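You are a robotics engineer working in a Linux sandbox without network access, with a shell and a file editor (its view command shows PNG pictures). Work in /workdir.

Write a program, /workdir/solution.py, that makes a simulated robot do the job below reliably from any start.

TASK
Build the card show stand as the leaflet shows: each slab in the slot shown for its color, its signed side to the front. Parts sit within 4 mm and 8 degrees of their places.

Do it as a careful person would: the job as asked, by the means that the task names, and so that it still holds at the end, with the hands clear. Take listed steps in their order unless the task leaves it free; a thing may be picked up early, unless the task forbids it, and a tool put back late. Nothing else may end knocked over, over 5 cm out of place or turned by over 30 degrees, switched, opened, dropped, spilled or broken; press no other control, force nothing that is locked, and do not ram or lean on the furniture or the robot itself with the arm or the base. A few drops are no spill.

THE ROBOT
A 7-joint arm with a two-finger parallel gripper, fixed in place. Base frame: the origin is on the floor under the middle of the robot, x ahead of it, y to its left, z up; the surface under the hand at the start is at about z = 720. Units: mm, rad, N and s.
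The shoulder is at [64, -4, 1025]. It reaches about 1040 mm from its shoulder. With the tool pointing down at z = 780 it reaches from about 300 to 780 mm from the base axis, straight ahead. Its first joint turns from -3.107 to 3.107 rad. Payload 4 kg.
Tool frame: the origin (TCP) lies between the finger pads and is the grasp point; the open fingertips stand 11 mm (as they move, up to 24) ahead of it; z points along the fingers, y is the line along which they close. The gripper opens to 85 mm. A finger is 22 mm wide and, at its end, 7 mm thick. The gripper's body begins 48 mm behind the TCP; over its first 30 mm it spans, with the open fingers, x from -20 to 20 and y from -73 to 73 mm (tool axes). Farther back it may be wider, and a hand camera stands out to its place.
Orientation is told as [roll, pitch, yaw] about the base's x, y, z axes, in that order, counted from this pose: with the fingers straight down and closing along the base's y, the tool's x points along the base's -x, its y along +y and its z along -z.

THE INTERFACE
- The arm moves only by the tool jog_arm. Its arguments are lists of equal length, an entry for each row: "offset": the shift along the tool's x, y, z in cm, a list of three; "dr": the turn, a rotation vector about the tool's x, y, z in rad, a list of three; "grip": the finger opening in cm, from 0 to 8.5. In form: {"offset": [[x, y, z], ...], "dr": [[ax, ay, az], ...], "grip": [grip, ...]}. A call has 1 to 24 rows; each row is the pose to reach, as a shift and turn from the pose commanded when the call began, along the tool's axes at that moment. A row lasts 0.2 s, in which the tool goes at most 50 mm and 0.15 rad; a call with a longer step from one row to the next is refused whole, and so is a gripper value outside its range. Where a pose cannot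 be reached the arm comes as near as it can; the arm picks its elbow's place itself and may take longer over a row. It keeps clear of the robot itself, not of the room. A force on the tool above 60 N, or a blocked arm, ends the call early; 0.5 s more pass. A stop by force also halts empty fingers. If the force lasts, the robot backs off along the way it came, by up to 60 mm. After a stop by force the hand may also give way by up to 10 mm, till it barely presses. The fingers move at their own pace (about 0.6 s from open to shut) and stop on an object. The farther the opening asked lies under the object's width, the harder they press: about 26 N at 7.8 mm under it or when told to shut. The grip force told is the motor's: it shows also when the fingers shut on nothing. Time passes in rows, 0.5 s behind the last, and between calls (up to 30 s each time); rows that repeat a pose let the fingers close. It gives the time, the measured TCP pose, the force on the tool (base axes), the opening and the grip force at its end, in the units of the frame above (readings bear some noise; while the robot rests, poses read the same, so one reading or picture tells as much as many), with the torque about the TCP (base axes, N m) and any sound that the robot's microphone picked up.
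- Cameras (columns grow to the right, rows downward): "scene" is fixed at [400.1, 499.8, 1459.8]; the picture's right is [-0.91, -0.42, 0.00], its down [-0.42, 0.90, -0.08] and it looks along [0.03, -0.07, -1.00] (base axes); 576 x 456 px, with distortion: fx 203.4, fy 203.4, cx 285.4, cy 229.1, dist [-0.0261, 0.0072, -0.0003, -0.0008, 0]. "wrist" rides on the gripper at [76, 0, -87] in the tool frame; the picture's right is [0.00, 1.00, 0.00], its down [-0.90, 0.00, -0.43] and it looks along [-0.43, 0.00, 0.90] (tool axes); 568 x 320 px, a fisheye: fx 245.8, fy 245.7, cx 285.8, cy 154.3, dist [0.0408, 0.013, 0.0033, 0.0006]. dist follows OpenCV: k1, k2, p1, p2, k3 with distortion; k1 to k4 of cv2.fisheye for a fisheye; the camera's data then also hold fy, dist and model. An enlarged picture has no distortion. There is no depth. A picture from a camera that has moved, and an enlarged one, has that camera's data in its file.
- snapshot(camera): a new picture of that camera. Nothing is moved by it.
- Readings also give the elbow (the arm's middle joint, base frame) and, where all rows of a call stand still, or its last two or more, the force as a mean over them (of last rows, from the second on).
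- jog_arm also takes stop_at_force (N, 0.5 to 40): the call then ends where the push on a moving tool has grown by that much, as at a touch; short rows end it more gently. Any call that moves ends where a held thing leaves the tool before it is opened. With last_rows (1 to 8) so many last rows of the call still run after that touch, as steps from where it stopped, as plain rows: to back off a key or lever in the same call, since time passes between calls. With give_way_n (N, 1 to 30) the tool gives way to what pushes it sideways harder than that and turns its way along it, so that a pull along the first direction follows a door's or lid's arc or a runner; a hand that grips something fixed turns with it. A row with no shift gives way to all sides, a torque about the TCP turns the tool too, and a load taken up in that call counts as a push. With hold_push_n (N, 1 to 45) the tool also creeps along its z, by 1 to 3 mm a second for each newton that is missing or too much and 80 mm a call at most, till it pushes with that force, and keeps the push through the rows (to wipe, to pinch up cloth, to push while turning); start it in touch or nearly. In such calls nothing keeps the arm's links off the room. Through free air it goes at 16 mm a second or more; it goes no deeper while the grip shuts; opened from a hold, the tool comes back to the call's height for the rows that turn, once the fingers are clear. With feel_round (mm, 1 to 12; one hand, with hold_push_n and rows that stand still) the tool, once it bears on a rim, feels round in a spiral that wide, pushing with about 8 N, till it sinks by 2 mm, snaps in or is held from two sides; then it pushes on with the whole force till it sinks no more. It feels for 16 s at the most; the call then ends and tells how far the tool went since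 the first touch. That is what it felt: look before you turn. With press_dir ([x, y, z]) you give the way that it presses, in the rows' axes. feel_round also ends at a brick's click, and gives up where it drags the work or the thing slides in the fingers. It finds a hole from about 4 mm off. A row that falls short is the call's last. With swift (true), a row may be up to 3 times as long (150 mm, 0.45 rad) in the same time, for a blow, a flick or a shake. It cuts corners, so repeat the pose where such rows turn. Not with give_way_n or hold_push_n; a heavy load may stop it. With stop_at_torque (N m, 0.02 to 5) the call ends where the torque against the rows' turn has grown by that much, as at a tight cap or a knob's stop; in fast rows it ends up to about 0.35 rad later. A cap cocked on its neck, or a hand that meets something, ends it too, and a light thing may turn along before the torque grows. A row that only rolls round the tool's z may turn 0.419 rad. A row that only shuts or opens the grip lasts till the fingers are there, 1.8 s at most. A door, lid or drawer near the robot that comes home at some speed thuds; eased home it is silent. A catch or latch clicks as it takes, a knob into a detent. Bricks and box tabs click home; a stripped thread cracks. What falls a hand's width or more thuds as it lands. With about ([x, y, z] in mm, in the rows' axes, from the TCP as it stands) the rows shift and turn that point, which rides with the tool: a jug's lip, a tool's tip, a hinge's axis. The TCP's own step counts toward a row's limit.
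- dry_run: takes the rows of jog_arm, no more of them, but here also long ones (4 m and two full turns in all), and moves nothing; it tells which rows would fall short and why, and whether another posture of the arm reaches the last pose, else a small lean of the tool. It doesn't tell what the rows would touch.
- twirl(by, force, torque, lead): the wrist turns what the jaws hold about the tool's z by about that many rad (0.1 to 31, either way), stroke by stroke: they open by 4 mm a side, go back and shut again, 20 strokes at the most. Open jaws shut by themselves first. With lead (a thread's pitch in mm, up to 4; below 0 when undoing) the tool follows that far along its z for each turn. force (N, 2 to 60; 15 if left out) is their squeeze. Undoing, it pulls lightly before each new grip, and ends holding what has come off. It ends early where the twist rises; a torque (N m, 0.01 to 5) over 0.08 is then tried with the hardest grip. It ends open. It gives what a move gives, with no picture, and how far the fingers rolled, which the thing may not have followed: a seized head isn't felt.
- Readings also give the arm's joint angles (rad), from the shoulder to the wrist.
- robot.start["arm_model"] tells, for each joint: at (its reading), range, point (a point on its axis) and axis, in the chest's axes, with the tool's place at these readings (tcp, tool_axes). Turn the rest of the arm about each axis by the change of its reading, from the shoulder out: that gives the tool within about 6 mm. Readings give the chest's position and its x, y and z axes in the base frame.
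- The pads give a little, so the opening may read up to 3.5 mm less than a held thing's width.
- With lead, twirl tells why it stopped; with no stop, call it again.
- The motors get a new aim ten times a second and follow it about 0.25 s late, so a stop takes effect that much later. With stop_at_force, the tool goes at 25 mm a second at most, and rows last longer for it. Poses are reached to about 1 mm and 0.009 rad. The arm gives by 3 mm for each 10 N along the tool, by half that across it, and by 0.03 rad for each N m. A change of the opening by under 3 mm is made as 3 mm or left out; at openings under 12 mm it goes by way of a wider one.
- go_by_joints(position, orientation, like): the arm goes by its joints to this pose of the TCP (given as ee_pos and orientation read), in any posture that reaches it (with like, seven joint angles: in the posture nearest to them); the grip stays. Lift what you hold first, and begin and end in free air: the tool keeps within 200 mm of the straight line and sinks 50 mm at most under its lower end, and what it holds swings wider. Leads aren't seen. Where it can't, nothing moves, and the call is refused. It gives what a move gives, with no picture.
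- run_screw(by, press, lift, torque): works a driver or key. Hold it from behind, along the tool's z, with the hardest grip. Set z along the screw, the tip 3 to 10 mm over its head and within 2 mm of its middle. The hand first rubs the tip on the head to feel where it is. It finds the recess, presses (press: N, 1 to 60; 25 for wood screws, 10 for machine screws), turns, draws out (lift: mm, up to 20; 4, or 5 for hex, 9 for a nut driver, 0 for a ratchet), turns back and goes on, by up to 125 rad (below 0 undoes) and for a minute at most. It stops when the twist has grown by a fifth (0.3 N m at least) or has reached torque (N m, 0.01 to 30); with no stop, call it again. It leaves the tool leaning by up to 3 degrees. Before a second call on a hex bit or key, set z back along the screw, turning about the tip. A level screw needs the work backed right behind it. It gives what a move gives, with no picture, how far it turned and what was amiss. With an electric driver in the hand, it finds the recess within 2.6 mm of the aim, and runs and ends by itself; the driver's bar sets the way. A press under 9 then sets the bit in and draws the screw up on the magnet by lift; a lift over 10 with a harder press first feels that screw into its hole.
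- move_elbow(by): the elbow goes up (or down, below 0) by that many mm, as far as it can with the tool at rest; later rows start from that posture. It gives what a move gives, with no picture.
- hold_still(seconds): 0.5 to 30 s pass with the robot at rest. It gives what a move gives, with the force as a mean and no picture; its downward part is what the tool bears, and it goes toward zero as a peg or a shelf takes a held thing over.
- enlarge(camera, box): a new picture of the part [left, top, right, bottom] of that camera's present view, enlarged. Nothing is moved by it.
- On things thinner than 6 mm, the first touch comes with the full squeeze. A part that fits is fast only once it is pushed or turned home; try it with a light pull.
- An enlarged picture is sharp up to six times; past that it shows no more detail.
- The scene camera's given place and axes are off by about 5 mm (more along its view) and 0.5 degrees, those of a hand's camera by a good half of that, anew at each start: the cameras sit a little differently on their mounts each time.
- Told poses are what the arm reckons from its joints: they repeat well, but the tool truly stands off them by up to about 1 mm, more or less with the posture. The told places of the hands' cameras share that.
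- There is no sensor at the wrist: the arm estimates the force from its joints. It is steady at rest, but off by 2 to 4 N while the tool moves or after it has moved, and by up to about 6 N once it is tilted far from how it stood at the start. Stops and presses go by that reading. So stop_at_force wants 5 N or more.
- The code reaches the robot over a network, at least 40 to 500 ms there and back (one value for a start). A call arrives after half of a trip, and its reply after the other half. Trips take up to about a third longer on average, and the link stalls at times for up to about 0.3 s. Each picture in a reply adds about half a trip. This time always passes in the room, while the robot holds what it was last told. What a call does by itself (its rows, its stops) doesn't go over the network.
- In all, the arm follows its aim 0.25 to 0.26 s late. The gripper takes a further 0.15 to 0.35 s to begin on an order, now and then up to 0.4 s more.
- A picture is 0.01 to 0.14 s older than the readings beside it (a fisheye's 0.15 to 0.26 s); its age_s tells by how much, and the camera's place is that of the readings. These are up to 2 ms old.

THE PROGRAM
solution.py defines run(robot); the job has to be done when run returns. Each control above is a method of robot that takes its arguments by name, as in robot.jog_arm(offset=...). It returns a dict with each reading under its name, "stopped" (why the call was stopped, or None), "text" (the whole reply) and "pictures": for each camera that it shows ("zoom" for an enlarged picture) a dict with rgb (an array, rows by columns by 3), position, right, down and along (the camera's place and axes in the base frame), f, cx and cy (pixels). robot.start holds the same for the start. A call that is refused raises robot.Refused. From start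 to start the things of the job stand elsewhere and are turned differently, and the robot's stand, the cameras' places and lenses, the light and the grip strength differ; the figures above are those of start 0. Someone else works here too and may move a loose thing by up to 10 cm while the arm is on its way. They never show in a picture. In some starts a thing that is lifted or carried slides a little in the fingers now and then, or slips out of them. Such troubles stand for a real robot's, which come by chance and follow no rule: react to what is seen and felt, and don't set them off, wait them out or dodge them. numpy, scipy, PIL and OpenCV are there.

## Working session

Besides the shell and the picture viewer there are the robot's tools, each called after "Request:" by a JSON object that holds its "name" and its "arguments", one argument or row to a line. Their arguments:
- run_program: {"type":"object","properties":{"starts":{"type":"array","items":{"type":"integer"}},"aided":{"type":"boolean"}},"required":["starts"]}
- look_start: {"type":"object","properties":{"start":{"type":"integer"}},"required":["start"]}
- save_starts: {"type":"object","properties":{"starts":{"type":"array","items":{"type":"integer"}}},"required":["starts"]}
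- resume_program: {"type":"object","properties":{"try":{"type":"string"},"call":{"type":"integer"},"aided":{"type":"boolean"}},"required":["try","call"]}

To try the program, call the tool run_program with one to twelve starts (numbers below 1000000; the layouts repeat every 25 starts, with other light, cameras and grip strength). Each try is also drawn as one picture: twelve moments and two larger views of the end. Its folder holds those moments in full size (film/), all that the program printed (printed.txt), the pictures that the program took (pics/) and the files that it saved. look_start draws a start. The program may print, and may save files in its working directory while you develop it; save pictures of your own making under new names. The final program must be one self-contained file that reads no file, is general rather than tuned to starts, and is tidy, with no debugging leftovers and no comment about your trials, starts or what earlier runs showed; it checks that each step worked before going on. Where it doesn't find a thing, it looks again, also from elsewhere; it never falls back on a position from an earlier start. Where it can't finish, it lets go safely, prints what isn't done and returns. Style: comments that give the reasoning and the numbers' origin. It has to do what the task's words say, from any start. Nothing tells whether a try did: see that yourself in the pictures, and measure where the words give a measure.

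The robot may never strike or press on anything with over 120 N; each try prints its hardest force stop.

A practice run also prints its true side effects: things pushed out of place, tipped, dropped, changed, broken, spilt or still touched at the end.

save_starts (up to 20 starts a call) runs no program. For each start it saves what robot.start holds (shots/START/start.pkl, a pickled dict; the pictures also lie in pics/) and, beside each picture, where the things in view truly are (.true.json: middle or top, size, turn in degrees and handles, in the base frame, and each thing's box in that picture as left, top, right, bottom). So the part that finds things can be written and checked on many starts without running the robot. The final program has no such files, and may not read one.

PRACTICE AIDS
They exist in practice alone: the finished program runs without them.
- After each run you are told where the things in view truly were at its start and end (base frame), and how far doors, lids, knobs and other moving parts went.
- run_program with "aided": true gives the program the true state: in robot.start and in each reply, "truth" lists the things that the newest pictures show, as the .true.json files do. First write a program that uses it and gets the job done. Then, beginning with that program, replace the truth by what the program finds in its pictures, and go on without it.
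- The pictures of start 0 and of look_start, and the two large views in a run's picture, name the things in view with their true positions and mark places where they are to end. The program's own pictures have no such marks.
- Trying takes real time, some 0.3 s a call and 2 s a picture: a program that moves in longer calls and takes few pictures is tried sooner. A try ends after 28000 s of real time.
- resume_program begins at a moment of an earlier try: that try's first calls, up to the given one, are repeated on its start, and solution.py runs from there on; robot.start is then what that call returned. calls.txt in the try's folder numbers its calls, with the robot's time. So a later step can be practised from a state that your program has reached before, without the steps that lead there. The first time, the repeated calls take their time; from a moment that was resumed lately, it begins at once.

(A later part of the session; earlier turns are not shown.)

```bash
cd /workdir; cat src/c_vision.py
```

```text
# ----------------------------------------------------------------------------
# Pictures
# ----------------------------------------------------------------------------
class View:
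    """An enlarged picture of the hand camera. mount is the camera's pose in the tool's axes."""

    def __init__(self, picture, mount, tool, width, gain=None):
        self.rgb = picture["rgb"].astype(np.float32)
        self.size = np.array(self.rgb.shape[1::-1])
        self.focal, self.centre = picture["f"], np.array([picture["cx"], picture["cy"]], float)
        self.pose, self.tool = tool @ mount, tool
        # Of the hand, only the palm and the fingers can be in the way.
        self.fingers = hand(width).near((-20, -99, -95), (20, 99, 99)).at(tool)
        self.gain = np.ones(3) if gain is None else gain
        self._tones, self._colours = None, {}

    @property
    def eye(self):
        return self.pose[:3, 3]

    def pixels(self, points, pose=None):
        pose = self.pose if pose is None else pose
        seen = (np.asarray(points, float) - pose[:3, 3]) @ pose[:3, :3]
        return seen[..., :2] / np.maximum(seen[..., 2:], 1e-3) * self.focal + self.centre

    def rays(self, pixels):
        flat = (np.asarray(pixels, float) - self.centre) / self.focal
        return unit(np.c_[flat, np.ones(len(flat))] @ self.pose[:3, :3].T)

    def ranges(self, solid):
        """For each pixel, how far away this solid is; worked out on every fourth pixel."""
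        columns, rows = np.meshgrid(*(np.arange(1.5, size, 4) for size in self.size))
        far = solid.depth(self.eye, self.eye + self.rays(np.c_[columns.ravel(), rows.ravel()]))
        return far.reshape(rows.shape).repeat(4, 0).repeat(4, 1)

    def at_height(self, pixels, z):
        """Where the rays through these pixels meet a level plane; nan if they do not."""
        rays = self.rays(pixels)
        far = (z - self.eye[2]) / np.where(rays[:, 2] < -1e-3, rays[:, 2], np.nan)
        return self.eye + rays * far[:, None]

    def shows(self, pixels, margin=2):
        return np.all((pixels > margin) & (pixels < self.size - 1 - margin), axis=-1)

    def grain(self, point):
        """The size of a pixel at that point, in mm."""
        return (point - self.eye) @ self.pose[:3, 2] / self.focal

    def lookup(self, layer, pixels):
        column = np.clip(np.rint(pixels[..., 0]), 0, self.size[0] - 1).astype(int)
        row = np.clip(np.rint(pixels[..., 1]), 0, self.size[1] - 1).astype(int)
        return layer[row, column]

    @property
    def tones(self):
        """Log brightness and two log colour ratios: edges then look alike in any light.

        Colour counts more, as shadows change mostly the brightness.
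        """
        if self._tones is None:
            r, g, b = np.log(cv2.GaussianBlur(self.rgb, (0, 0), 0.6) + 14).transpose(2, 0, 1)
            self._tones = np.dstack([(r + g + b) / 3, 1.6 * (r - g), (r + g) / 2 - b])
        return self._tones

    def colour(self, name):
        """How much each pixel looks like this colour, from 0 to 1."""
        if name not in self._colours:
            rgb = cv2.GaussianBlur(self.rgb, (0, 0), 0.7) * self.gain.astype(np.float32)
            hue, saturation, value = cv2.split(cv2.cvtColor(rgb / 255, cv2.COLOR_RGB2HSV))
            if name == "pale":
                self._colours[name] = np.clip((0.27 - saturation) / 0.08, 0, 1)
                return self._colours[name]
            middle, spread = HUES[name]
            off = np.abs((hue - middle + 180) % 360 - 180) / spread
            # The table's wood has a saturation of 0.4, and hues near it need more to count.
            least = {"orange": 0.52, "yellow": 0.52, "oak": 0.42, "walnut": 0.15}.get(name, 0.17)
            self._colours[name] = (np.clip((1.25 - off) / 0.5, 0, 1)
                                   * np.clip((saturation - least) / 0.12, 0, 1)
                                   * np.clip((value - 0.06) / 0.06, 0, 1))
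        return self._colours[name]

    def filled(self, name, gap):
        """The same, with gaps of so many mm closed: slots, labels, shadows, things on top."""
        size = int(gap * self.focal / (self.eye[2] - TABLE)) | 1
        return cv2.morphologyEx(cv2.medianBlur(self.colour(name), 5), cv2.MORPH_CLOSE, np.ones((size, size)))

    def balance(self):
        """Channel gains that undo the colour cast, taken from the table's wood."""
        hue, saturation, value = cv2.split(cv2.cvtColor(self.rgb / 255, cv2.COLOR_RGB2HSV))
        wood = ((hue > 25) & (hue < 58) & (saturation > 0.2) & (saturation < 0.6)
                & (value > 0.3) & (value < 0.97))
        if wood.sum() < 500:
            return np.ones(3)
        gain = TABLE_RGB / np.median(self.rgb[wood], axis=0)
        return gain / gain.mean()


# ----------------------------------------------------------------------------
# Laying a model over a picture
# ----------------------------------------------------------------------------
def outline(shape, eyes, chosen=slice(None)):
    """The edges as seen from each eye (given in the part's axes).

    Returns their points, the direction from the part (or from a hole's rim) outward
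    across the line of sight, whether they face the eye, and whether they stand against
    what is behind the part rather than between two of its faces.
    """
    point, tangent = shape.point[chosen], shape.tangent[chosen]
    first, second, rim = shape.first[chosen], shape.second[chosen], shape.rim[chosen]
    sight = unit(eyes[:, None] - point)
    a, b = dot(sight, first), dot(sight, second)
    facing = np.where(rim, a > 0.25, (a > 0.02) | (b > 0.02))
    border = rim | (a <= 0.02) | (b <= 0.02)
    corner = np.where(rim[:, None], second, first + second)
    across = unit(np.cross(tangent, sight))
    across *= np.where(dot(across, corner) < 0, -1, 1)[..., None]
    # A rounded edge shows where the line of sight grazes it.
    graze = np.where(border[..., None], across, unit(corner))
    return point + shape.radius[chosen, None] * (graze - corner), across, facing, border


def contrast(view, shape, poses, step, chosen, by_colour=0.0, ranges=None, alike=None):
    """For many poses at once: how strongly the picture changes across the chosen edges.

    The two sides are probed `step` mm off, so a pose that far out still scores. by_colour
    (0 to 1) is how much it counts that the part's own colour ends there. ranges: how far
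    away the things are that may hide it. alike: the pixels of known things of its colour.
    """
    rim, firm, scores = shape.rim[chosen], ~shape.faint[chosen], []
    for batch in np.array_split(poses, 1 + len(poses) * len(chosen) // 200000):
        turns, places = batch[:, :3, :3], batch[:, :3, 3]
        eyes = np.einsum("kji,kj->ki", turns, view.eye - places)
        point, across, facing, border = outline(shape, eyes, chosen)
        point = point @ turns.transpose(0, 2, 1) + places[:, None]
        across = across @ turns.transpose(0, 2, 1)
        reach = np.maximum(step, 1.2 * view.grain(point))[..., None]
        inner = view.pixels(point - across * np.minimum(reach, 3.0 if shape.kind == "slab" else 99))
        outer = view.pixels(point + across * reach)
        change = view.lookup(view.tones, inner) - view.lookup(view.tones, outer)
        change = np.where(rim, change[..., 0], np.sqrt(dot(change, change)))
        value = np.clip(change, 0, None) / (np.abs(change) + 0.25)
        if by_colour:
            inside, outside = (view.lookup(view.colour(shape.colour), at) for at in (inner, outer))
            ending = np.where(rim, inside * np.clip(change / 0.5, 0, 1), inside - outside)
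            weight = by_colour * firm
            if alike is not None:
                # In front of such a thing the colour can't end, and its own outline proves nothing.
                inside, outside = view.lookup(alike, inner), view.lookup(alike, outer)
                weight = weight * (rim | ~outside)
                ending, value = (v * (outside | ~inside) for v in (ending, value))
            value += weight * (ending - value)
        value *= view.shows(outer)
        if ranges is not None:
            value *= view.lookup(ranges, inner) > norm(point - view.eye, axis=-1) - 10
        counted = facing & border
        scores.append((value * counted).sum(1) / (counted.sum(1) + 1e-6))
    return np.concatenate(scores)


def scatter(pose, pivot, steps):
    """The pose moved by each row of steps: a shift and a turn in the pivot's axes.

    The pivot is a pose in the part's axes.
    """
    moves = np.tile(np.eye(4), (len(steps), 1, 1))
    moves[:, :3, :3] = Rotation.from_rotvec(steps[:, 3:]).as_matrix()
    moves[:, :3, 3] = steps[:, :3]
    return pose @ pivot @ moves @ inv(pivot)


def level(pose, point):
    """A pivot at this point of a part that has the room's axes."""
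    return inv(pose) @ frame(put(pose, point))


def visible(view, shape, pose, others):
    """The edge samples that nothing hides: their numbers, points, outward directions, kinds."""
    eye = put(inv(pose), view.eye)
    point, across, facing, border = (a[0] for a in outline(shape, eye[None]))
    chosen = np.flatnonzero(facing & view.shows(view.pixels(put(pose, point)), 4))
    there = put(pose, point[chosen])
    lifted = point[chosen] + 0.5 * unit(eye - point[chosen])
    hidden = (shape.body.hides(eye, lifted) | view.fingers.hides(view.eye, there, 0.8)
              | others.hides(view.eye, put(pose, lifted), 0.2))
    chosen = chosen[~hidden]
    return chosen, point[chosen], across[chosen], border[chosen]


def climb(view, shape, pose, spread, others=Solid(), pivot=None, by_colour=0.0):
    """The best-scoring pose within the spread (shifts and turns in the pivot's axes)."""
    chosen = visible(view, shape, pose, others)[0]
    chosen = chosen[~shape.faint[chosen]]
    if len(chosen) < 8:
        return pose, 0.0
    chosen = chosen[::1 + len(chosen) // 110]
    pivot = level(pose, shape.point[chosen].mean(0)) if pivot is None else pivot
    spread = np.array(spread, float)
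    lever = np.median(norm(shape.point[chosen] - pivot[:3, 3], axis=1))
    size = max(spread[:3].max(), spread[3:].max() * lever)
    dice = np.random.default_rng(0)
    steps = dice.uniform(-1, 1, (1500, 6)) * spread
    steps[0] = 0
    for shrink in (0.22, 0.11, 0.055, 0.03):
        score = contrast(view, shape, scatter(pose, pivot, steps), max(0.4, size * shrink),
                         chosen, by_colour)
        # Among equals, the pose nearest to the expected one wins.
        score -= 0.02 * ((steps / (spread + 1e-9)) ** 2).max(1)
        best = steps[np.argsort(-score)[:12]]
        steps = np.repeat(best, 40, axis=0) + dice.normal(0, 0.7, (480, 6)) * spread * shrink
        steps[::40] = best
    return scatter(pose, pivot, best[:1])[0], score.max()


class Sighting:
    """The picture's edges near the model's, found to a fraction of a pixel."""

    def __init__(self, view, shape, pose, others, reach):
        self.view = view
        chosen, self.point, across, self.border = visible(view, shape, pose, others)
        self.rim, self.faint, self.clear = shape.rim[chosen], shape.faint[chosen], shape.clear[chosen]
        # The samples of one edge share its errors: together they count as two or three.
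        number = shape.edge_number[chosen]
        count = np.bincount(number)[number]
        self.share = 3 / (count + 4)
        there = put(pose, self.point)
        at = view.pixels(there)
        along = unit(view.pixels(put(pose, self.point + shape.tangent[chosen])) - at)
        self.normal = along[:, ::-1] * [1, -1]
        outward = view.pixels(put(pose, self.point + across)) - at
        self.normal *= np.where((outward * self.normal).sum(1, keepdims=True) < 0, -1, 1)
        self.grain = view.grain(there)
        self.found, self.strength = at, np.zeros(len(at))
        if not len(at):
            return
        limit = np.maximum(reach / self.grain, 1.5)[:, None]
        span = max(np.ceil(limit.max()) + 2, 8)
        offsets = np.arange(-span, span + 0.1, 0.5)
        line = at[:, None] + self.normal[:, None] * offsets[:, None]
        strip = np.stack([line + along[:, None] * k for k in (-1.5, 0, 1.5)])
        profile = np.stack([map_coordinates(view.tones[..., c], [strip[..., 1], strip[..., 0]],
                                            order=1, mode="nearest").mean(0) for c in range(3)], -1)
        # Log tones pull an edge toward its dark side, so it is located on plain ones.
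        plain = np.stack([map_coordinates(view.rgb[..., c], [strip[..., 1], strip[..., 0]],
                                          order=1, mode="nearest").mean(0) for c in range(3)], -1)
        slope = 2 * gaussian_filter1d(profile, 1.4, axis=1, order=1)
        steep = norm(gaussian_filter1d(plain, 1.6, axis=1, order=1), axis=-1)
        strength = np.where(self.rim[:, None], -slope[..., 0], norm(slope, axis=-1))
        peak = (steep >= np.roll(steep, 1, 1)) & (steep > np.roll(steep, -1, 1))
        merit = np.clip(strength, 0, 0.15) * peak * np.clip(1 - 0.7 * (offsets / limit) ** 2, 0, 1)
        merit[np.abs(offsets) > limit] = 0
        rows, top = np.arange(len(at)), np.clip(merit.argmax(1), 1, len(offsets) - 2)
        left, middle, right = (steep[rows, top + k] for k in (-1, 0, 1))
        fraction = np.clip(0.5 * (left - right) / (left - 2 * middle + right - 1e-9), -1, 1)
        self.found = at + self.normal * (offsets[top] + 0.5 * fraction)[:, None]
        # The picture's grain, as the slope in the calmer stretches of the same line.
        calm = np.percentile(norm(slope, axis=-1), 25, axis=1)
        self.strength = np.where(merit[rows, top] > 0, strength[rows, top] - 1.5 * calm, 0)

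    def misses(self, pose, camera=None):
        """From each model edge to the edge found, in mm."""
        at = self.view.pixels(put(pose, self.point), camera)
        return ((self.found - at) * self.normal).sum(1) * self.grain

    def weights(self):
        """One over each miss's scatter. Noise gives slopes of 0.01 a pixel, edges 0.03 to 0.3."""
        scatter_mm = np.hypot(0.3 * self.grain, 0.12) * np.where(self.border, 1, 2.5)
        return np.clip((self.strength - 0.008) / 0.035, 0, 1) / scatter_mm

    def agreement(self, pose, faint_too=False):
        """How much of the model's outline the picture confirms, and of how much."""
        firm = (self.border & ~(self.clear if faint_too else self.faint)) * np.sqrt(self.share)
        near = np.abs(self.misses(pose)) < np.maximum(0.6, 0.9 * self.grain)
        return firm @ (near & (self.strength > 0.018)), firm.sum()


def solve(misses, seen, prior, start, tolerance):
    """Robust least squares with a Gaussian prior of these widths round zero.

    misses gives the misses of the sightings `seen`; those well over the tolerance (mm)
    are taken for other edges and count less and less.
    """
    weights = np.concatenate([s.weights() for s in seen])
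    share = np.concatenate([s.share for s in seen])
< truncated lines 286-309 >
...y(prior, float), np.zeros(6)

    def moved(step):
        return scatter(pose, pivot, step[None])[0]

    for limit in (reach, min(reach, 1.5), min(reach, 1.0)):
        seen = [Sighting(view, shape, moved(values), others, limit) for view in views]
        if sum((s.weights() > 0).sum() for s in seen) < 8:
            return pose, 0.0
        values = solve(lambda step: np.concatenate([s.misses(moved(step)) for s in seen]),
                       seen, prior, values, limit)
    good, total = np.sum([s.agreement(moved(values)) for s in seen], axis=0)
    return moved(values), good / max(total, 6)


def resting(shift, turn, sag=0.5):
    """A prior for a part that rests on something: it may slide, and turn about the vertical."""
    return np.array([shift, shift, sag, 0.004 * sag, 0.004 * sag, turn])


# ----------------------------------------------------------------------------
# Finding parts
# ----------------------------------------------------------------------------
def socket(shape, pose):
    """What hides the foot of a post or slab that stands as in the kit."""
    if shape.kind == "post" and upright(pose):
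        return Solid([box(15, 15, (-20, -0.3))]).at(pose)
    if shape.kind == "slab" and upright(pose):
        return Solid([box(45, 8, (-2, RACK_DEEP))]).at(pose)
    return Solid()


def candidates(view, shape, others, around, count):
    """Searches a picture for a part that stands as in the kit, at any place and heading."""
    large = shape.kind in ("base", "tray")
    rows, columns = np.nonzero((view.filled(shape.colour, 50) if large else view.colour(shape.colour)) > 0.5)
    standing = frame(Z * shape.stands)
    anchor = put(standing, shape.point[~shape.faint].mean(0))
    spots = view.at_height(np.c_[columns, rows], anchor[2])
    far = norm(spots[:, :2], axis=1)
    spots = spots[(far > 280) & (far < 950)]             # the table within reach
    if around is not None:
        spots = spots[norm(spots[:, :2] - around[:2], axis=1) < 130]
    if len(spots) < 5:
        return []
    extent = (shape.high - shape.low)[:2]
    cell = 9.0 if large else 5.0 if shape.kind == "rail" else 3.5
    while True:
        cells = np.unique(np.rint(spots[:, :2] / cell), axis=0) * cell
        if len(cells) <= 2500:
            break
        cell *= 1.2
    turn = min(0.2, 2.6 * cell / extent.max())
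    headings = np.arange(0, np.pi / 2 if shape.kind == "post" else np.pi, turn)
    poses = np.array([[turned(standing, Z * a, anchor) for a in headings]] * len(cells))
    poses[..., :2, 3] += (cells - anchor[:2])[:, None]
    poses = poses.reshape(-1, 4, 4)
    buried = (shape.kind == "post") & (shape.point[:, 2] < 0.5)
    chosen = np.flatnonzero(~shape.faint & ~shape.rim & ~buried)
    score = contrast(view, shape, poses, 0.8 * cell, chosen[::1 + len(chosen) // 48], 1.0)
    found, places = [], poses[:, :3, :3] @ shape.middle + poses[:, :3, 3]
    for _ in range(2 * count):
        best = score.argmax()
        if score[best] < 0.1:
            break
        flips = (0, np.pi) if shape.kind == "base" else (0,)
        found.append(max((climb(view, shape, turned(poses[best], Z * a, places[best]),
                                resting(1.5 * cell, 1.5 * turn, 0), others, by_colour=1.0)
                          for a in flips), key=lambda f: f[1]))
        score[norm(places - places[best], axis=1) < max(20, extent.min() * 0.7)] = 0
    return sorted(found, key=lambda f: -f[1])[:count]


def support(view, shape, pose, others):
    """What share of the part's outline the view shows, and how well its colour ends there."""
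    chosen, point, across, border = visible(view, shape, pose, others)
    firm = border & ~shape.faint[chosen] & ~shape.rim[chosen]
    _, _, facing, outer = outline(shape, put(inv(pose), view.eye)[None])
    whole = (facing & outer & ~shape.faint & ~shape.rim).sum()
    if firm.sum() < 8:
        return 0.0, 0.0
    inside, outside = (view.lookup(view.colour(shape.colour),
                                   view.pixels(put(pose, point[firm] + off * across[firm])))
                       for off in (-2.5, 4.0))
    return firm.sum() / whole, np.clip(inside - outside, 0, 1).mean()


def confirm(views, shape, pose, others):
    """The pose refined on all views that show the part, and how well they bear it out."""
    rated = [(view, *support(view, shape, pose, others)) for view in views]
    rated = [r for r in rated if r[1] > 0.3]
    if not rated:
        return pose, 0.0
    pose = fit([r[0] for r in rated], shape, pose, resting(4, 0.08), others, reach=4)[0]
    # Between views the arm's reckoning is out by a millimetre, so each gets that much slack.
    marks = []
    for view, _, _ in rated:
        own, mark = fit([view], shape, pose, resting(1, 0.01), others)
        marks.append(mark * min(1, support(view, shape, own, others)[1] / 0.4))
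    # What only one view shows, or only in part, counts less.
    shares = np.array([r[1] for r in rated])
    return pose, shares @ marks / (shares.sum() + 0.4)


def find(views, shape, others, wanted=1, around=None):
    """The poses of the `wanted` best-confirmed parts that stand as in the kit."""
    def middle(pose):
        return put(pose, shape.middle)

    tried, found = [], []
    for view in sorted(views, key=lambda v: -v.colour(shape.colour).sum()):
        for pose, score in candidates(view, shape, others, around, wanted + 2):
            same = any(norm(middle(pose) - middle(p)) < 3 and pose[:3, 0] @ p[:3, 0] > 0.99
                       for p in tried)
            if score > 0.3 and not same:
                tried.append(pose)
                pose, mark = confirm(views, shape, pose, others + socket(shape, pose))
                if mark > 0.45 and others.distance(middle(pose)[None])[0] > 0:
                    found.append((pose, mark))
        found.sort(key=lambda f: -f[1])
        found = [f for k, f in enumerate(found)
                 if all(norm(middle(f[0]) - middle(g[0])) > 20 for g in found[:k])]
        if len(found) >= wanted and found[wanted - 1][1] > 0.68:
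            break
    return [pose for pose, _ in found[:wanted]]


VOXEL = 6.0
FLOOR = Solid([box(3000, 3000, (TABLE - 100, TABLE))])


def stains(views, colour, others, alike, around, span):
    """A grid of points over the table, and how surely each has this colour from all sides.

    `alike` are known things of that colour: in front of them the colour tells little.
    """
    across = np.arange(-span, span, VOXEL)
    grid = np.stack(np.meshgrid(around[0] + across, around[1] + across,
                                np.arange(TABLE + 3, TABLE + 290, VOXEL), indexing="ij"), -1)
    points = grid.reshape(-1, 3)
    hits, telling, seen = np.zeros((3, len(points)))
    for view in views:
        pixels, far = view.pixels(points), view.ranges(others + view.fingers + FLOOR)
        k = np.flatnonzero(view.shows(pixels))
        k = k[view.lookup(far, pixels[k]) > norm(points[k] - view.eye, axis=1)]
        seen[k] += 1
        hits[k] += view.lookup(view.filled(colour, 30), pixels[k])
        telling[k] += view.lookup(view.filled(colour, 0) * (view.ranges(alike) > far + 1), pixels[k])
    value = hits / (seen + 0.5) * np.minimum(0.6 + 0.27 * telling, 1) * (hits > 1.3)
    return grid, value.reshape(grid.shape[:3])


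def guesses(shape, grid, value, around, dice):
    """Random poses whose bulk fills points of the part's colour. Most lie on a face."""
    points = grid.reshape(-1, 3)
    chance = ((value > 0.4) * value ** 4).ravel() / (1 + (norm((points - around)[:, :2], axis=1) / 150) ** 4)
    if not chance.any():
        return np.zeros((0, 4, 4))
    count = 400000
    faces = {"post": [Y, Y, Y, Z], "rail": [Z, Z, Z, X, 2 * X], "slab": [X, X, Y, 0 * Z]}[shape.kind]
    turns = (Rotation.from_rotvec(Z * dice.uniform(0, 2 * np.pi, (count, 1)))
             * Rotation.from_rotvec(dice.normal(size=(count, 3)) * dice.choice([0, 0, 0.15, 1], (count, 1)))
             * Rotation.from_rotvec(dice.choice(faces, count) * np.pi / 2)).as_matrix()
    at = points[dice.choice(len(points), count, p=chance / chance.sum())] + dice.uniform(-3, 3, (count, 3))
    inner = np.outer([-0.85, -0.45, 0, 0.45, 0.85], shape.half * (shape.half == shape.half.max()))
    cells = (at[:, None] + inner @ turns.transpose(0, 2, 1) - points[0]) / VOXEL
    fill = map_coordinates(value, cells.transpose(2, 0, 1), order=0).mean(1)
    best = np.argsort(-fill - dice.uniform(0, 0.15, count))[:40000]
    poses = np.tile(np.eye(4), (len(best), 1, 1))
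    poses[:, :3, :3], poses[:, :3, 3] = turns[best], at[best] - turns[best] @ shape.core
    return poses


def sinking(shape, poses, others, holes, count=40):
    """How deep each pose reaches into other things or the table, their holes apart."""
    dots = shape.solid.dots()
    corners = np.array(list(itertools.product(*zip(shape.low, shape.high))))
    dots = np.vstack([dots[::1 + len(dots) // count], dots[norm(dots[:, None] - corners, axis=2).argmin(0)]])
    points = (dots @ poses[:, :3, :3].transpose(0, 2, 1) + poses[:, None, :3, 3]).reshape(-1, 3)
    deep = -(others + FLOOR).near(points.min(0), points.max(0)).distance(points)
    inside = deep > 0
    deep[inside] = np.minimum(deep[inside], holes.distance(points[inside]))
    return np.maximum(deep.reshape(len(poses), -1).max(1), 0)


def hunt(views, shape, others, alike, holes, around, span, hints=()):
    """Searches several views for a part that may lie in any way. Returns its pose and mark.

    The best of the guesses are varied at random, round after round, in ever smaller steps.
    hints: poses that other views suggest.
    """
    dice = np.random.default_rng(0)
    poses = guesses(shape, *stains(views, shape.colour, others, alike, around, span), around, dice)
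    poses = np.array([*hints, *poses])
    if not len(poses):
        return None, 0.0
    ranges = [view.ranges(others + view.fingers) for view in views]
    masks = [view.ranges(alike) < far + 1 for view, far in zip(views, ranges)]
    # A rail's slots are left out at first: the base has just the same.
    edges, pivot = np.flatnonzero(~shape.clear & ~shape.rim), frame(shape.core)
    long = np.eye(3)[shape.half.argmax()]
    levers = np.array([norm(np.cross(shape.point[edges] - shape.core, axis), axis=1).mean()
                       for axis in (X, Y, Z)])
    flips = [turned(np.eye(4), X * np.pi * k / 2, shape.core)
             for k in ((0, 1, 2, 3) if shape.kind == "rail" else (0, 2))]

    def leap():
        """A pose may have only some of its edges right: a roll about one of them, or a slide."""
        size, edge = dice.uniform(-2, 2), shape.core + shape.half * dice.choice((-1, 1), 3)
        if dice.random() < 0.5:
            return turned(np.eye(4), long * size, edge)
        return frame(dice.choice(np.eye(3)) * 15 * size)

    for step, count, kept in ((3.5, 48, 500), (3.0, 70, 300), (2.2, 90, 200), (1.6, 110, 200), (1.2, 110, 100)):
        chosen = dice.choice(edges, min(count, len(edges)), replace=False)
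        score = sum(contrast(view, shape, poses, step, chosen, 0.5, far, mask)
                    for view, far, mask in zip(views, ranges, masks))
        best = np.argsort(-score)[:8 * kept]
        poses = poses[best]
        score = score[best] / (1 + (sinking(shape, poses, others, holes) / (6 * step)) ** 2)
        poses = poses[np.argsort(-score)]
        # No one place and direction may crowd out the others.
        turns, places = poses[:, :3, :3], poses[:, :3, 3]
        kinds = np.rint(np.c_[(turns @ shape.middle + places) / 50, 3 * np.abs(turns @ long)])
        kinds = np.unique(kinds, axis=0, return_inverse=True)[1].ravel()
        rank = np.tril(kinds[:, None] == kinds).sum(1)
        leaders, poses = poses[rank == 1], poses[rank <= 8][:kept]
        steps = dice.normal(0, step, (20 * len(poses), 6)) / np.r_[1, 1, 1, levers]
        steps *= dice.choice([0.2, 0.5, 1.5], steps.shape) * (np.arange(len(steps)) % 20 > 0)[:, None]
        poses = np.vstack([np.repeat(poses, 20, axis=0) @ scatter(np.eye(4), pivot, steps),
                           [pose @ leap() for pose in np.repeat(poses, 8, axis=0)],
                           *(poses @ flip for flip in flips[1:])])

    def rated(pose):
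        pose = fit(views, shape, pose, [2, 2, 2, *(2 / levers)], others, pivot, 2.5)[0]
        good, total = borne_out(views, shape, pose, others)
        # A thing at rest neither reaches into another nor hangs in the air.
        unreal = max(sinking(shape, pose[None], others, holes, 200)[0],
                     shape.solid.at(pose).gap(others + FLOOR))
        good /= 1 + (unreal / 8) ** 2
        return good - 0.35 * total, pose, good / (total + 15)

    best = max((rated(pose @ flip) for pose in [*hints, *leaders[:8]] for flip in flips), key=lambda f: f[0])
    # Its ends are short and count little in the search, so slides along it are tried too.
    for moves in (flips, [frame(long * far) for far in np.arange(-36, 37, 4)], flips):
        best = max([best] + [rated(best[1] @ move) for move in moves], key=lambda f: f[0])
    _, pose, mark = best
    # Its height is known better from what it rests on than from the pictures.
    lifts = np.linspace(-2.5, 2.5, 21)
    free = sinking(shape, np.array([shifted(pose, Z * lift) for lift in lifts]), others, holes, 200) < 0.1
    return shifted(pose, Z * lifts[free.argmax()] * (free[-1] and not free[0])), mark


def borne_out(views, shape, pose, others, faint_too=True):
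    """How much of a part's outline the views confirm, each with a little slack, and of how much."""
    sums = np.zeros(2)
    for view in views:
        own = fit([view], shape, pose, resting(0.6, 0.004), others, reach=1.5)[0]
        sums += Sighting(view, shape, own, others, 1.0).agreement(own, faint_too)
    return sums


def signed_side(view, shape, pose, others):
    """1 if a slab's -y side is the signed one, -1 if the other is, 0 if the view can't tell.

    That side has a white label on the lower half of the cap; the back is plain. The label's
    place is compared with the band above it, so that glare on the cap does not deceive.
    """
    pose, mark = fit([view], shape, pose, [2, 1, 0.5, 0.02, 0.002, 0.03], others, np.eye(4))
    squareness = unit(view.eye - put(pose, Z * SLAB_HIGH)) @ pose[:3, 1]
    side = int(np.sign(squareness))
    spots = put(pose, list(itertools.product(np.linspace(-26, 26, 14), [3.5 * side],
                                             SLAB_HIGH - CAP + np.array([7, 11, 23]))))
    pixels = view.pixels(spots)
    seen = view.shows(pixels) & ~(others + view.fingers).hides(view.eye, spots, 1.0)
    seen = seen.reshape(-1, 3).all(1)
    if mark < 0.5 or abs(squareness) < 0.35 or seen.sum() < 7:
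        return 0
    hues = view.lookup(view.tones, pixels)[:, 1:].reshape(-1, 3, 2)[seen]
    band = np.median(hues[:, 2], axis=0)
    left = np.median(hues[:, :2] @ band) / (band @ band)      # the share of the colour left
    return side if left > 0.72 else -side if left < 0.5 else 0
```

```bash
cd /workdir; cat src/d_motion.py
```

```text
# ----------------------------------------------------------------------------
# What the arm can reach, and paths
# ----------------------------------------------------------------------------
SHOULDER = np.array([60.0, 0.0, 1025.0])      # these four follow from the arm's model
UPPER_ARM, FOREARM, WRIST = 421.0, 314.0, 309.0
DOWN = frame(turn=Y * np.pi)                  # the tool at orientation [0, 0, 0]
HIGH = 1080.0                                 # over the finished stand (1002), with 50 mm to sink


class Trouble(Exception):
    """A step has not worked out. The part is then looked for and tried anew."""


def tool_at(at, yaw=0.0, tilt=0.0):
    """The tool pointing down with its camera opposite the heading `yaw`.

    The tilt is about the closing line; above 0 the camera looks more steeply down.
    """
    return frame(at, Z * yaw) @ DOWN @ frame(turn=Y * tilt)


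def elbow_for(tool):
    """The elbow's highest place for this pose of the tool, its axis, and the wrist's place."""
    way = put(tool, -Z * WRIST) - SHOULDER
    lift = np.arccos(np.clip((UPPER_ARM ** 2 + way @ way - FOREARM ** 2) / (2 * UPPER_ARM * norm(way)), -1, 1))
    axis = unit(np.cross(Z, way))
    upper_arm = UPPER_ARM * (np.cos(lift) * unit(way) + np.sin(lift) * np.cross(unit(way), axis))
    return SHOULDER + upper_arm, axis, SHOULDER + way


def posture(tool):
    """With the elbow up: shoulder to wrist in mm, the wrist's bend, and joints 7 and 5."""
    elbow, elbow_axis, wrist = elbow_for(tool)
    far, forearm = norm(wrist - SHOULDER), unit(wrist - elbow)
    # The wrist bends backward rather than turn round.
    hinge = np.cross(forearm, tool[:3, 2])
    hinge *= 1 if hinge @ elbow_axis > 0 else -1
    return (far, np.arccos(forearm @ tool[:3, 2]), wrap(heading(hinge @ tool[:3, :3]) + np.pi / 2),
            np.arctan2(hinge @ np.cross(elbow_axis, forearm), hinge @ elbow_axis))


def excess(tool):
    """Below 0 the pose is in easy reach; at 1 the arm is stretched or its wrist bent right in.

    The wrist reaches 735 mm and bends by 2.04 rad.
    """
    far, bend = posture(tool)[:2]
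    return max((far - 718) / 10, (bend - 1.9) / 0.07)


def reachable(tool):
    """The elbow folds to 243 mm, and the last joint ends at 3.05 rad."""
    far, _, roll, _ = posture(tool)
    return excess(tool) <= 1 and far > 270 and abs(roll) < 3.02


def within_reach(tool, tip, allowed):
    """The pose, leaned toward the robot about the tip (tool axes) till its excess is allowed."""
    if excess(tool) <= allowed:
        return tool
    about = put(tool, tip)
    axis = unit(np.cross(about - SHOULDER, put(tool, -Z * WRIST) - SHOULDER))
    low, high = 0.0, 1.0
    for _ in range(10):
        lean = (low + high) / 2
        low, high = (lean, high) if excess(turned(tool, axis * lean, about)) > allowed else (low, lean)
    return turned(tool, axis * high, about)


def straight(tool, tip, shift):
    """The way from a pose on which the tip makes this shift, as a function of 0 to 1."""
    allowed = max(excess(tool), 0)
    return lambda share: within_reach(shifted(tool, shift * share), tip, allowed)


def column(tool, tip, rise):
    return straight(tool, tip, Z * rise)


def stretch(way, start, end):
    return lambda share: way(start + (end - start) * share)


def swing(a, b, tip, joints):
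    """The way from a to b on an arc round the robot, as a function of 0 to 1.

    The hand turns that way round on which the last joint does not meet its stop.
    """
    def numbers(tool):
        lean = np.cross(-Z, tool[:3, 2])
        lean = unit(lean) * np.arctan2(norm(lean), -tool[2, 2])
        x, y, z = put(tool, tip) - SHOULDER
        yaw = heading(-(frame(turn=-lean) @ tool)[:3, 0])
        return np.array([np.hypot(x, y), np.arctan2(y, x), z, yaw, *lean])

    first, change = numbers(a), numbers(b) - numbers(a)
    # Joints 5 and 7 together twist the hand, and joint 3 takes over some of it.
    now = joints[6] + joints[4] + 0.5 * joints[2]
    now += wrap(sum(posture(a)[2:]) - now)
    expected = sum(posture(b)[2:]) - now + change[1]
    change[3] = expected + wrap(change[3] - expected)
    allowed = max(excess(a), excess(b), 0)

    def way(share):
        radius, bearing, z, yaw, *lean = first + change * share
        at = SHOULDER + [radius * np.cos(bearing), radius * np.sin(bearing), z]
        return within_reach(frame(at, lean) @ tool_at((0, 0, 0), yaw) @ frame(-tip), tip, allowed)
    return way


def line(a, b):
    return lambda share: between(a, b, share)


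def stride(a, b, shift, turn):
    """The step from a to b as a multiple of the allowed shift or turn."""
    step = inv(a) @ b
    return max(norm(step[:3, 3]) / shift, norm(turn_of(step)) / turn)


def samples(way, shift=10.0, turn=0.06, eased=False):
    """Poses along a way, no farther apart than this. Eased, they start and end slowly."""
    count = max(1, int(np.ceil(stride(way(0), way(1), shift, turn))))
    while True:
        shares = np.linspace(0, 1, count + 1)
        if eased:
            speed = np.minimum(1, np.minimum(np.arange(count) + 1, count - np.arange(count)) / 2.5)
            shares = np.r_[0, np.cumsum(speed)] / speed.sum()
        poses = [way(share) for share in shares]
        worst = max(stride(p, q, shift, turn) for p, q in zip(poses, poses[1:]))
        if worst <= 1:
            return poses
        if count > 400:
            raise Trouble("no smooth path")
        count = int(count * min(worst, 2)) + 1


def route(start, goal, moving, tip, room, joints):
    """Up, across and down, at the lowest height that passes everything by 25 mm."""
    heights = np.array([put(pose, tip)[2] for pose in (start, goal)])
    height = heights.max()
    margin = 25.0
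    while height < 1300:
        up, down = column(start, tip, height - heights[0]), column(goal, tip, height - heights[1])
        across = swing(up(1), down(1), tip, joints)
        if all(moving.at(pose).gap(room, margin) >= margin for pose in samples(across, 25, 0.15)):
            return [up, across, stretch(down, 1, 0)]
        height += 15
    raise Trouble("no clear path")


# ----------------------------------------------------------------------------
# The arm
# ----------------------------------------------------------------------------
class Arm:
    """Moves the tool. Rows count from the pose last commanded, so that pose is kept here."""

    def __init__(self, robot):
        self.robot = robot
        self.read(robot.start)
        self.aim, self.opening = self.pose, min(self.width, FULL_OPEN)
        camera = robot.start["pictures"]["wrist"]
        axes = np.array([camera["right"], camera["down"], camera["along"]], float).T
        self.mount = inv(self.pose) @ frame(camera["position"], Rotation.from_matrix(axes).as_rotvec())
        self.gain, self.model, self.stuck = None, robot.start["arm_model"], False

    def read(self, reply):
        turn = Rotation.from_euler("xyz", reply["orientation"]).as_rotvec()
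        self.pose = frame(reply["ee_pos"], turn) @ DOWN
        self.width, self.force = reply["width"], np.array(reply["force"], float)
        self.joints, self.elbow = reply["joint angles"], reply["elbow"]
        self.stopped, self.fell_short = reply["stopped"], "out of reach" in reply["text"]

    def call(self, control, **arguments):
        try:
            return getattr(self.robot, control)(**arguments)
        except self.robot.Refused as refusal:
            raise Trouble(f"{control} was refused ({refusal})") from refusal

    def rows(self, poses):
        steps, turns = inv(self.aim) @ np.array(poses), [0 * Z]
        for turn in map(turn_of, steps):
            # Past half a turn, the rotation vector has to grow on rather than flip.
            turns.append(min(turn, turn - 2 * np.pi * unit(turn), key=lambda t: norm(t - turns[-1])))
        return {"offset": (steps[:, :3, 3] / 10).tolist(), "dr": np.array(turns[1:]).tolist(),
                "grip": [self.opening / 10] * len(steps)}

    def can_go(self, *ways):
        """Asks the robot whether it can follow the ways from its present posture.

        A forearm that has turned over (joint 5) leaves the wrist little room, so that never does.
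        """
        if self.stuck or abs(self.joints[4]) > 2.2:
            return False
        poses = [pose for way in ways for pose in samples(way, 60.0, 0.3)[1:]]
        try:
            reply = self.call("dry_run", **self.rows(poses[::-(1 + len(poses) // 24)][::-1]))
        except Trouble:
            return False
        return not re.search(r"row \d", str(reply.get("would fall short")))

    def follow(self, poses, rest=2, **options):
        """Runs through the poses and rests at the last. False if the call was cut short."""
        poses = list(poses) + [poses[-1]] * rest
        # At most 20 rows, so that no call turns by more than half a turn.
        for part in np.array_split(np.array(poses), 1 + (len(poses) - 1) // 20):
            rows = self.rows(part)
            self.read(self.call("jog_arm", **rows, **options))
            turning = norm(rows["dr"], axis=1).max() > 0.004
            self.aim = part[-1]
            if self.stopped or stride(self.aim, self.pose, 6.0, 0.035) > (1 if self.fell_short else 4):
                self.aim = self.pose if turning else shifted(self.aim, (self.pose - self.aim)[:3, 3])
                if "left the tool" in (self.stopped or ""):
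                    raise Trouble("the part slipped out of the fingers")
                return False
        return True

    def go(self, *ways):
        """Follows the ways through free air, at 200 mm/s at most."""
        poses = [self.aim] + [pose for way in ways if stride(way(0), way(1), 0.02, 1e-4) > 1
                              for pose in samples(way, 40.0, 0.14, eased=True)[1:]]
        if len(poses) == 1 or self.follow(poses[1:]):
            return
        why, self.stuck = self.stopped or "out of reach", not self.stopped
        if self.stuck:
            # From a joint's stop, the one sure way is back.
            passed = poses[:1 + np.argmin([stride(pose, self.pose, 40.0, 0.14) for pose in poses])]
            self.follow(samples(line(self.aim, passed[-1]), 40.0, 0.14) + passed[::-1])
        raise Trouble(f"a move was cut short ({why})")

    def raise_elbow(self):
        """As the hand turns, the elbow swings out and sinks, toward the things on the table."""
        sunk = elbow_for(self.aim)[0][2] - self.elbow[2]
        if sunk > 40:
            self.read(self.call("move_elbow", by=float(sunk - 10)))

    def tool_for(self, joints):
        """The tool's pose at these joint angles, by the arm's model."""
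        model = self.model
        tool = frame(model["tcp"], Rotation.from_matrix(np.transpose(model["tool_axes"])).as_rotvec())
        for angle, at, axis, point in list(zip(joints, model["at"], model["axis"], model["point"]))[::-1]:
            tool = turned(tool, np.multiply(axis, angle - at), point)
        return shifted(tool, SHOULDER * Z)

    def untwist(self, tip):
        """Takes up the plain posture, with the elbow up and the tool down, high over the table.

        The forearm and the hand turn back while the wrist is straight, so that nothing swings wide.
        """
        rise = max(HIGH - put(self.aim, tip)[2], 0)
        self.follow(samples(column(self.aim, tip, rise), 30.0, 0.1))
        bearing, (*_, forearm, bend, roll) = heading(self.aim[:3, 3]), self.joints
        plain = tool_at((380 * np.cos(bearing), 380 * np.sin(bearing), HIGH), bearing + np.pi) @ frame(-tip)
        straightened = np.array([bearing, 0, 0, 2, forearm, np.copysign(0.15, bend), roll])
        stops = [(self.tool_for(joints), joints) for joints in (
            (straightened + self.joints) / 2, straightened, np.array([bearing, 0, 0, 2, 0, 0.15, 0]))]
        for tool, joints in stops + [(plain, np.array([bearing, 0.1, 0, 1.5, 0, 1.5, 0]))]:
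            angles = Rotation.from_matrix((tool @ inv(DOWN))[:3, :3]).as_euler("xyz")
            self.read(self.call("go_by_joints", position=tool[:3, 3].tolist(), orientation=angles.tolist(),
                                like=joints.tolist()))
            self.aim = self.pose
        self.stuck = False

    def feel(self, way, force, step=5.0):
        """Follows a way slowly. False if it met that much force."""
        return self.follow(samples(way, step, 0.03)[1:], rest=1, stop_at_force=force)

    def settle(self, tip, at):
        """Brings the tip (tool axes) onto a point, by shifts alone.

        The wrist's joints stick by up to 0.005 rad, so small turns would not be followed.
        """
        for _ in range(3):
            miss = at - put(self.pose, tip)
            if norm(miss[:2]) < 0.25 and abs(miss[2]) < 0.6:
                break
            self.follow([shifted(self.aim, miss * 0.9)], rest=1)

    def grip(self, opening):
        self.opening = float(np.clip(opening, 0, FULL_OPEN))
        self.follow([self.aim], rest=1)

    def look(self, points=None, box=None):
        """An enlarged picture from the hand camera: of a box, or of these points."""
        if box is None:
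            seen = put(inv(self.pose @ self.mount), points)
            off = np.hypot(seen[:, 0], seen[:, 1])[:, None] + 1e-9
            pixels = seen[:, :2] / off * np.arctan2(off, seen[:, 2:]) * 250 + [286, 154]
            # Beyond this frame an enlargement is stretched too much to be of use.
            pixels = np.clip(pixels, [110, 8], [460, 312])
            low, high = pixels.min(0) - 8, pixels.max(0) + 8
            size = np.clip((high - low).max(), 90, 318)
            low = np.clip((low + high - size) / 2, 0, np.array([567, 319]) - size)
            box = [*low, *(low + size)]
        picture = self.call("enlarge", camera="wrist", box=[int(v) for v in box])["pictures"]["zoom"]
        return View(picture, self.mount, self.pose, self.width, self.gain)
```

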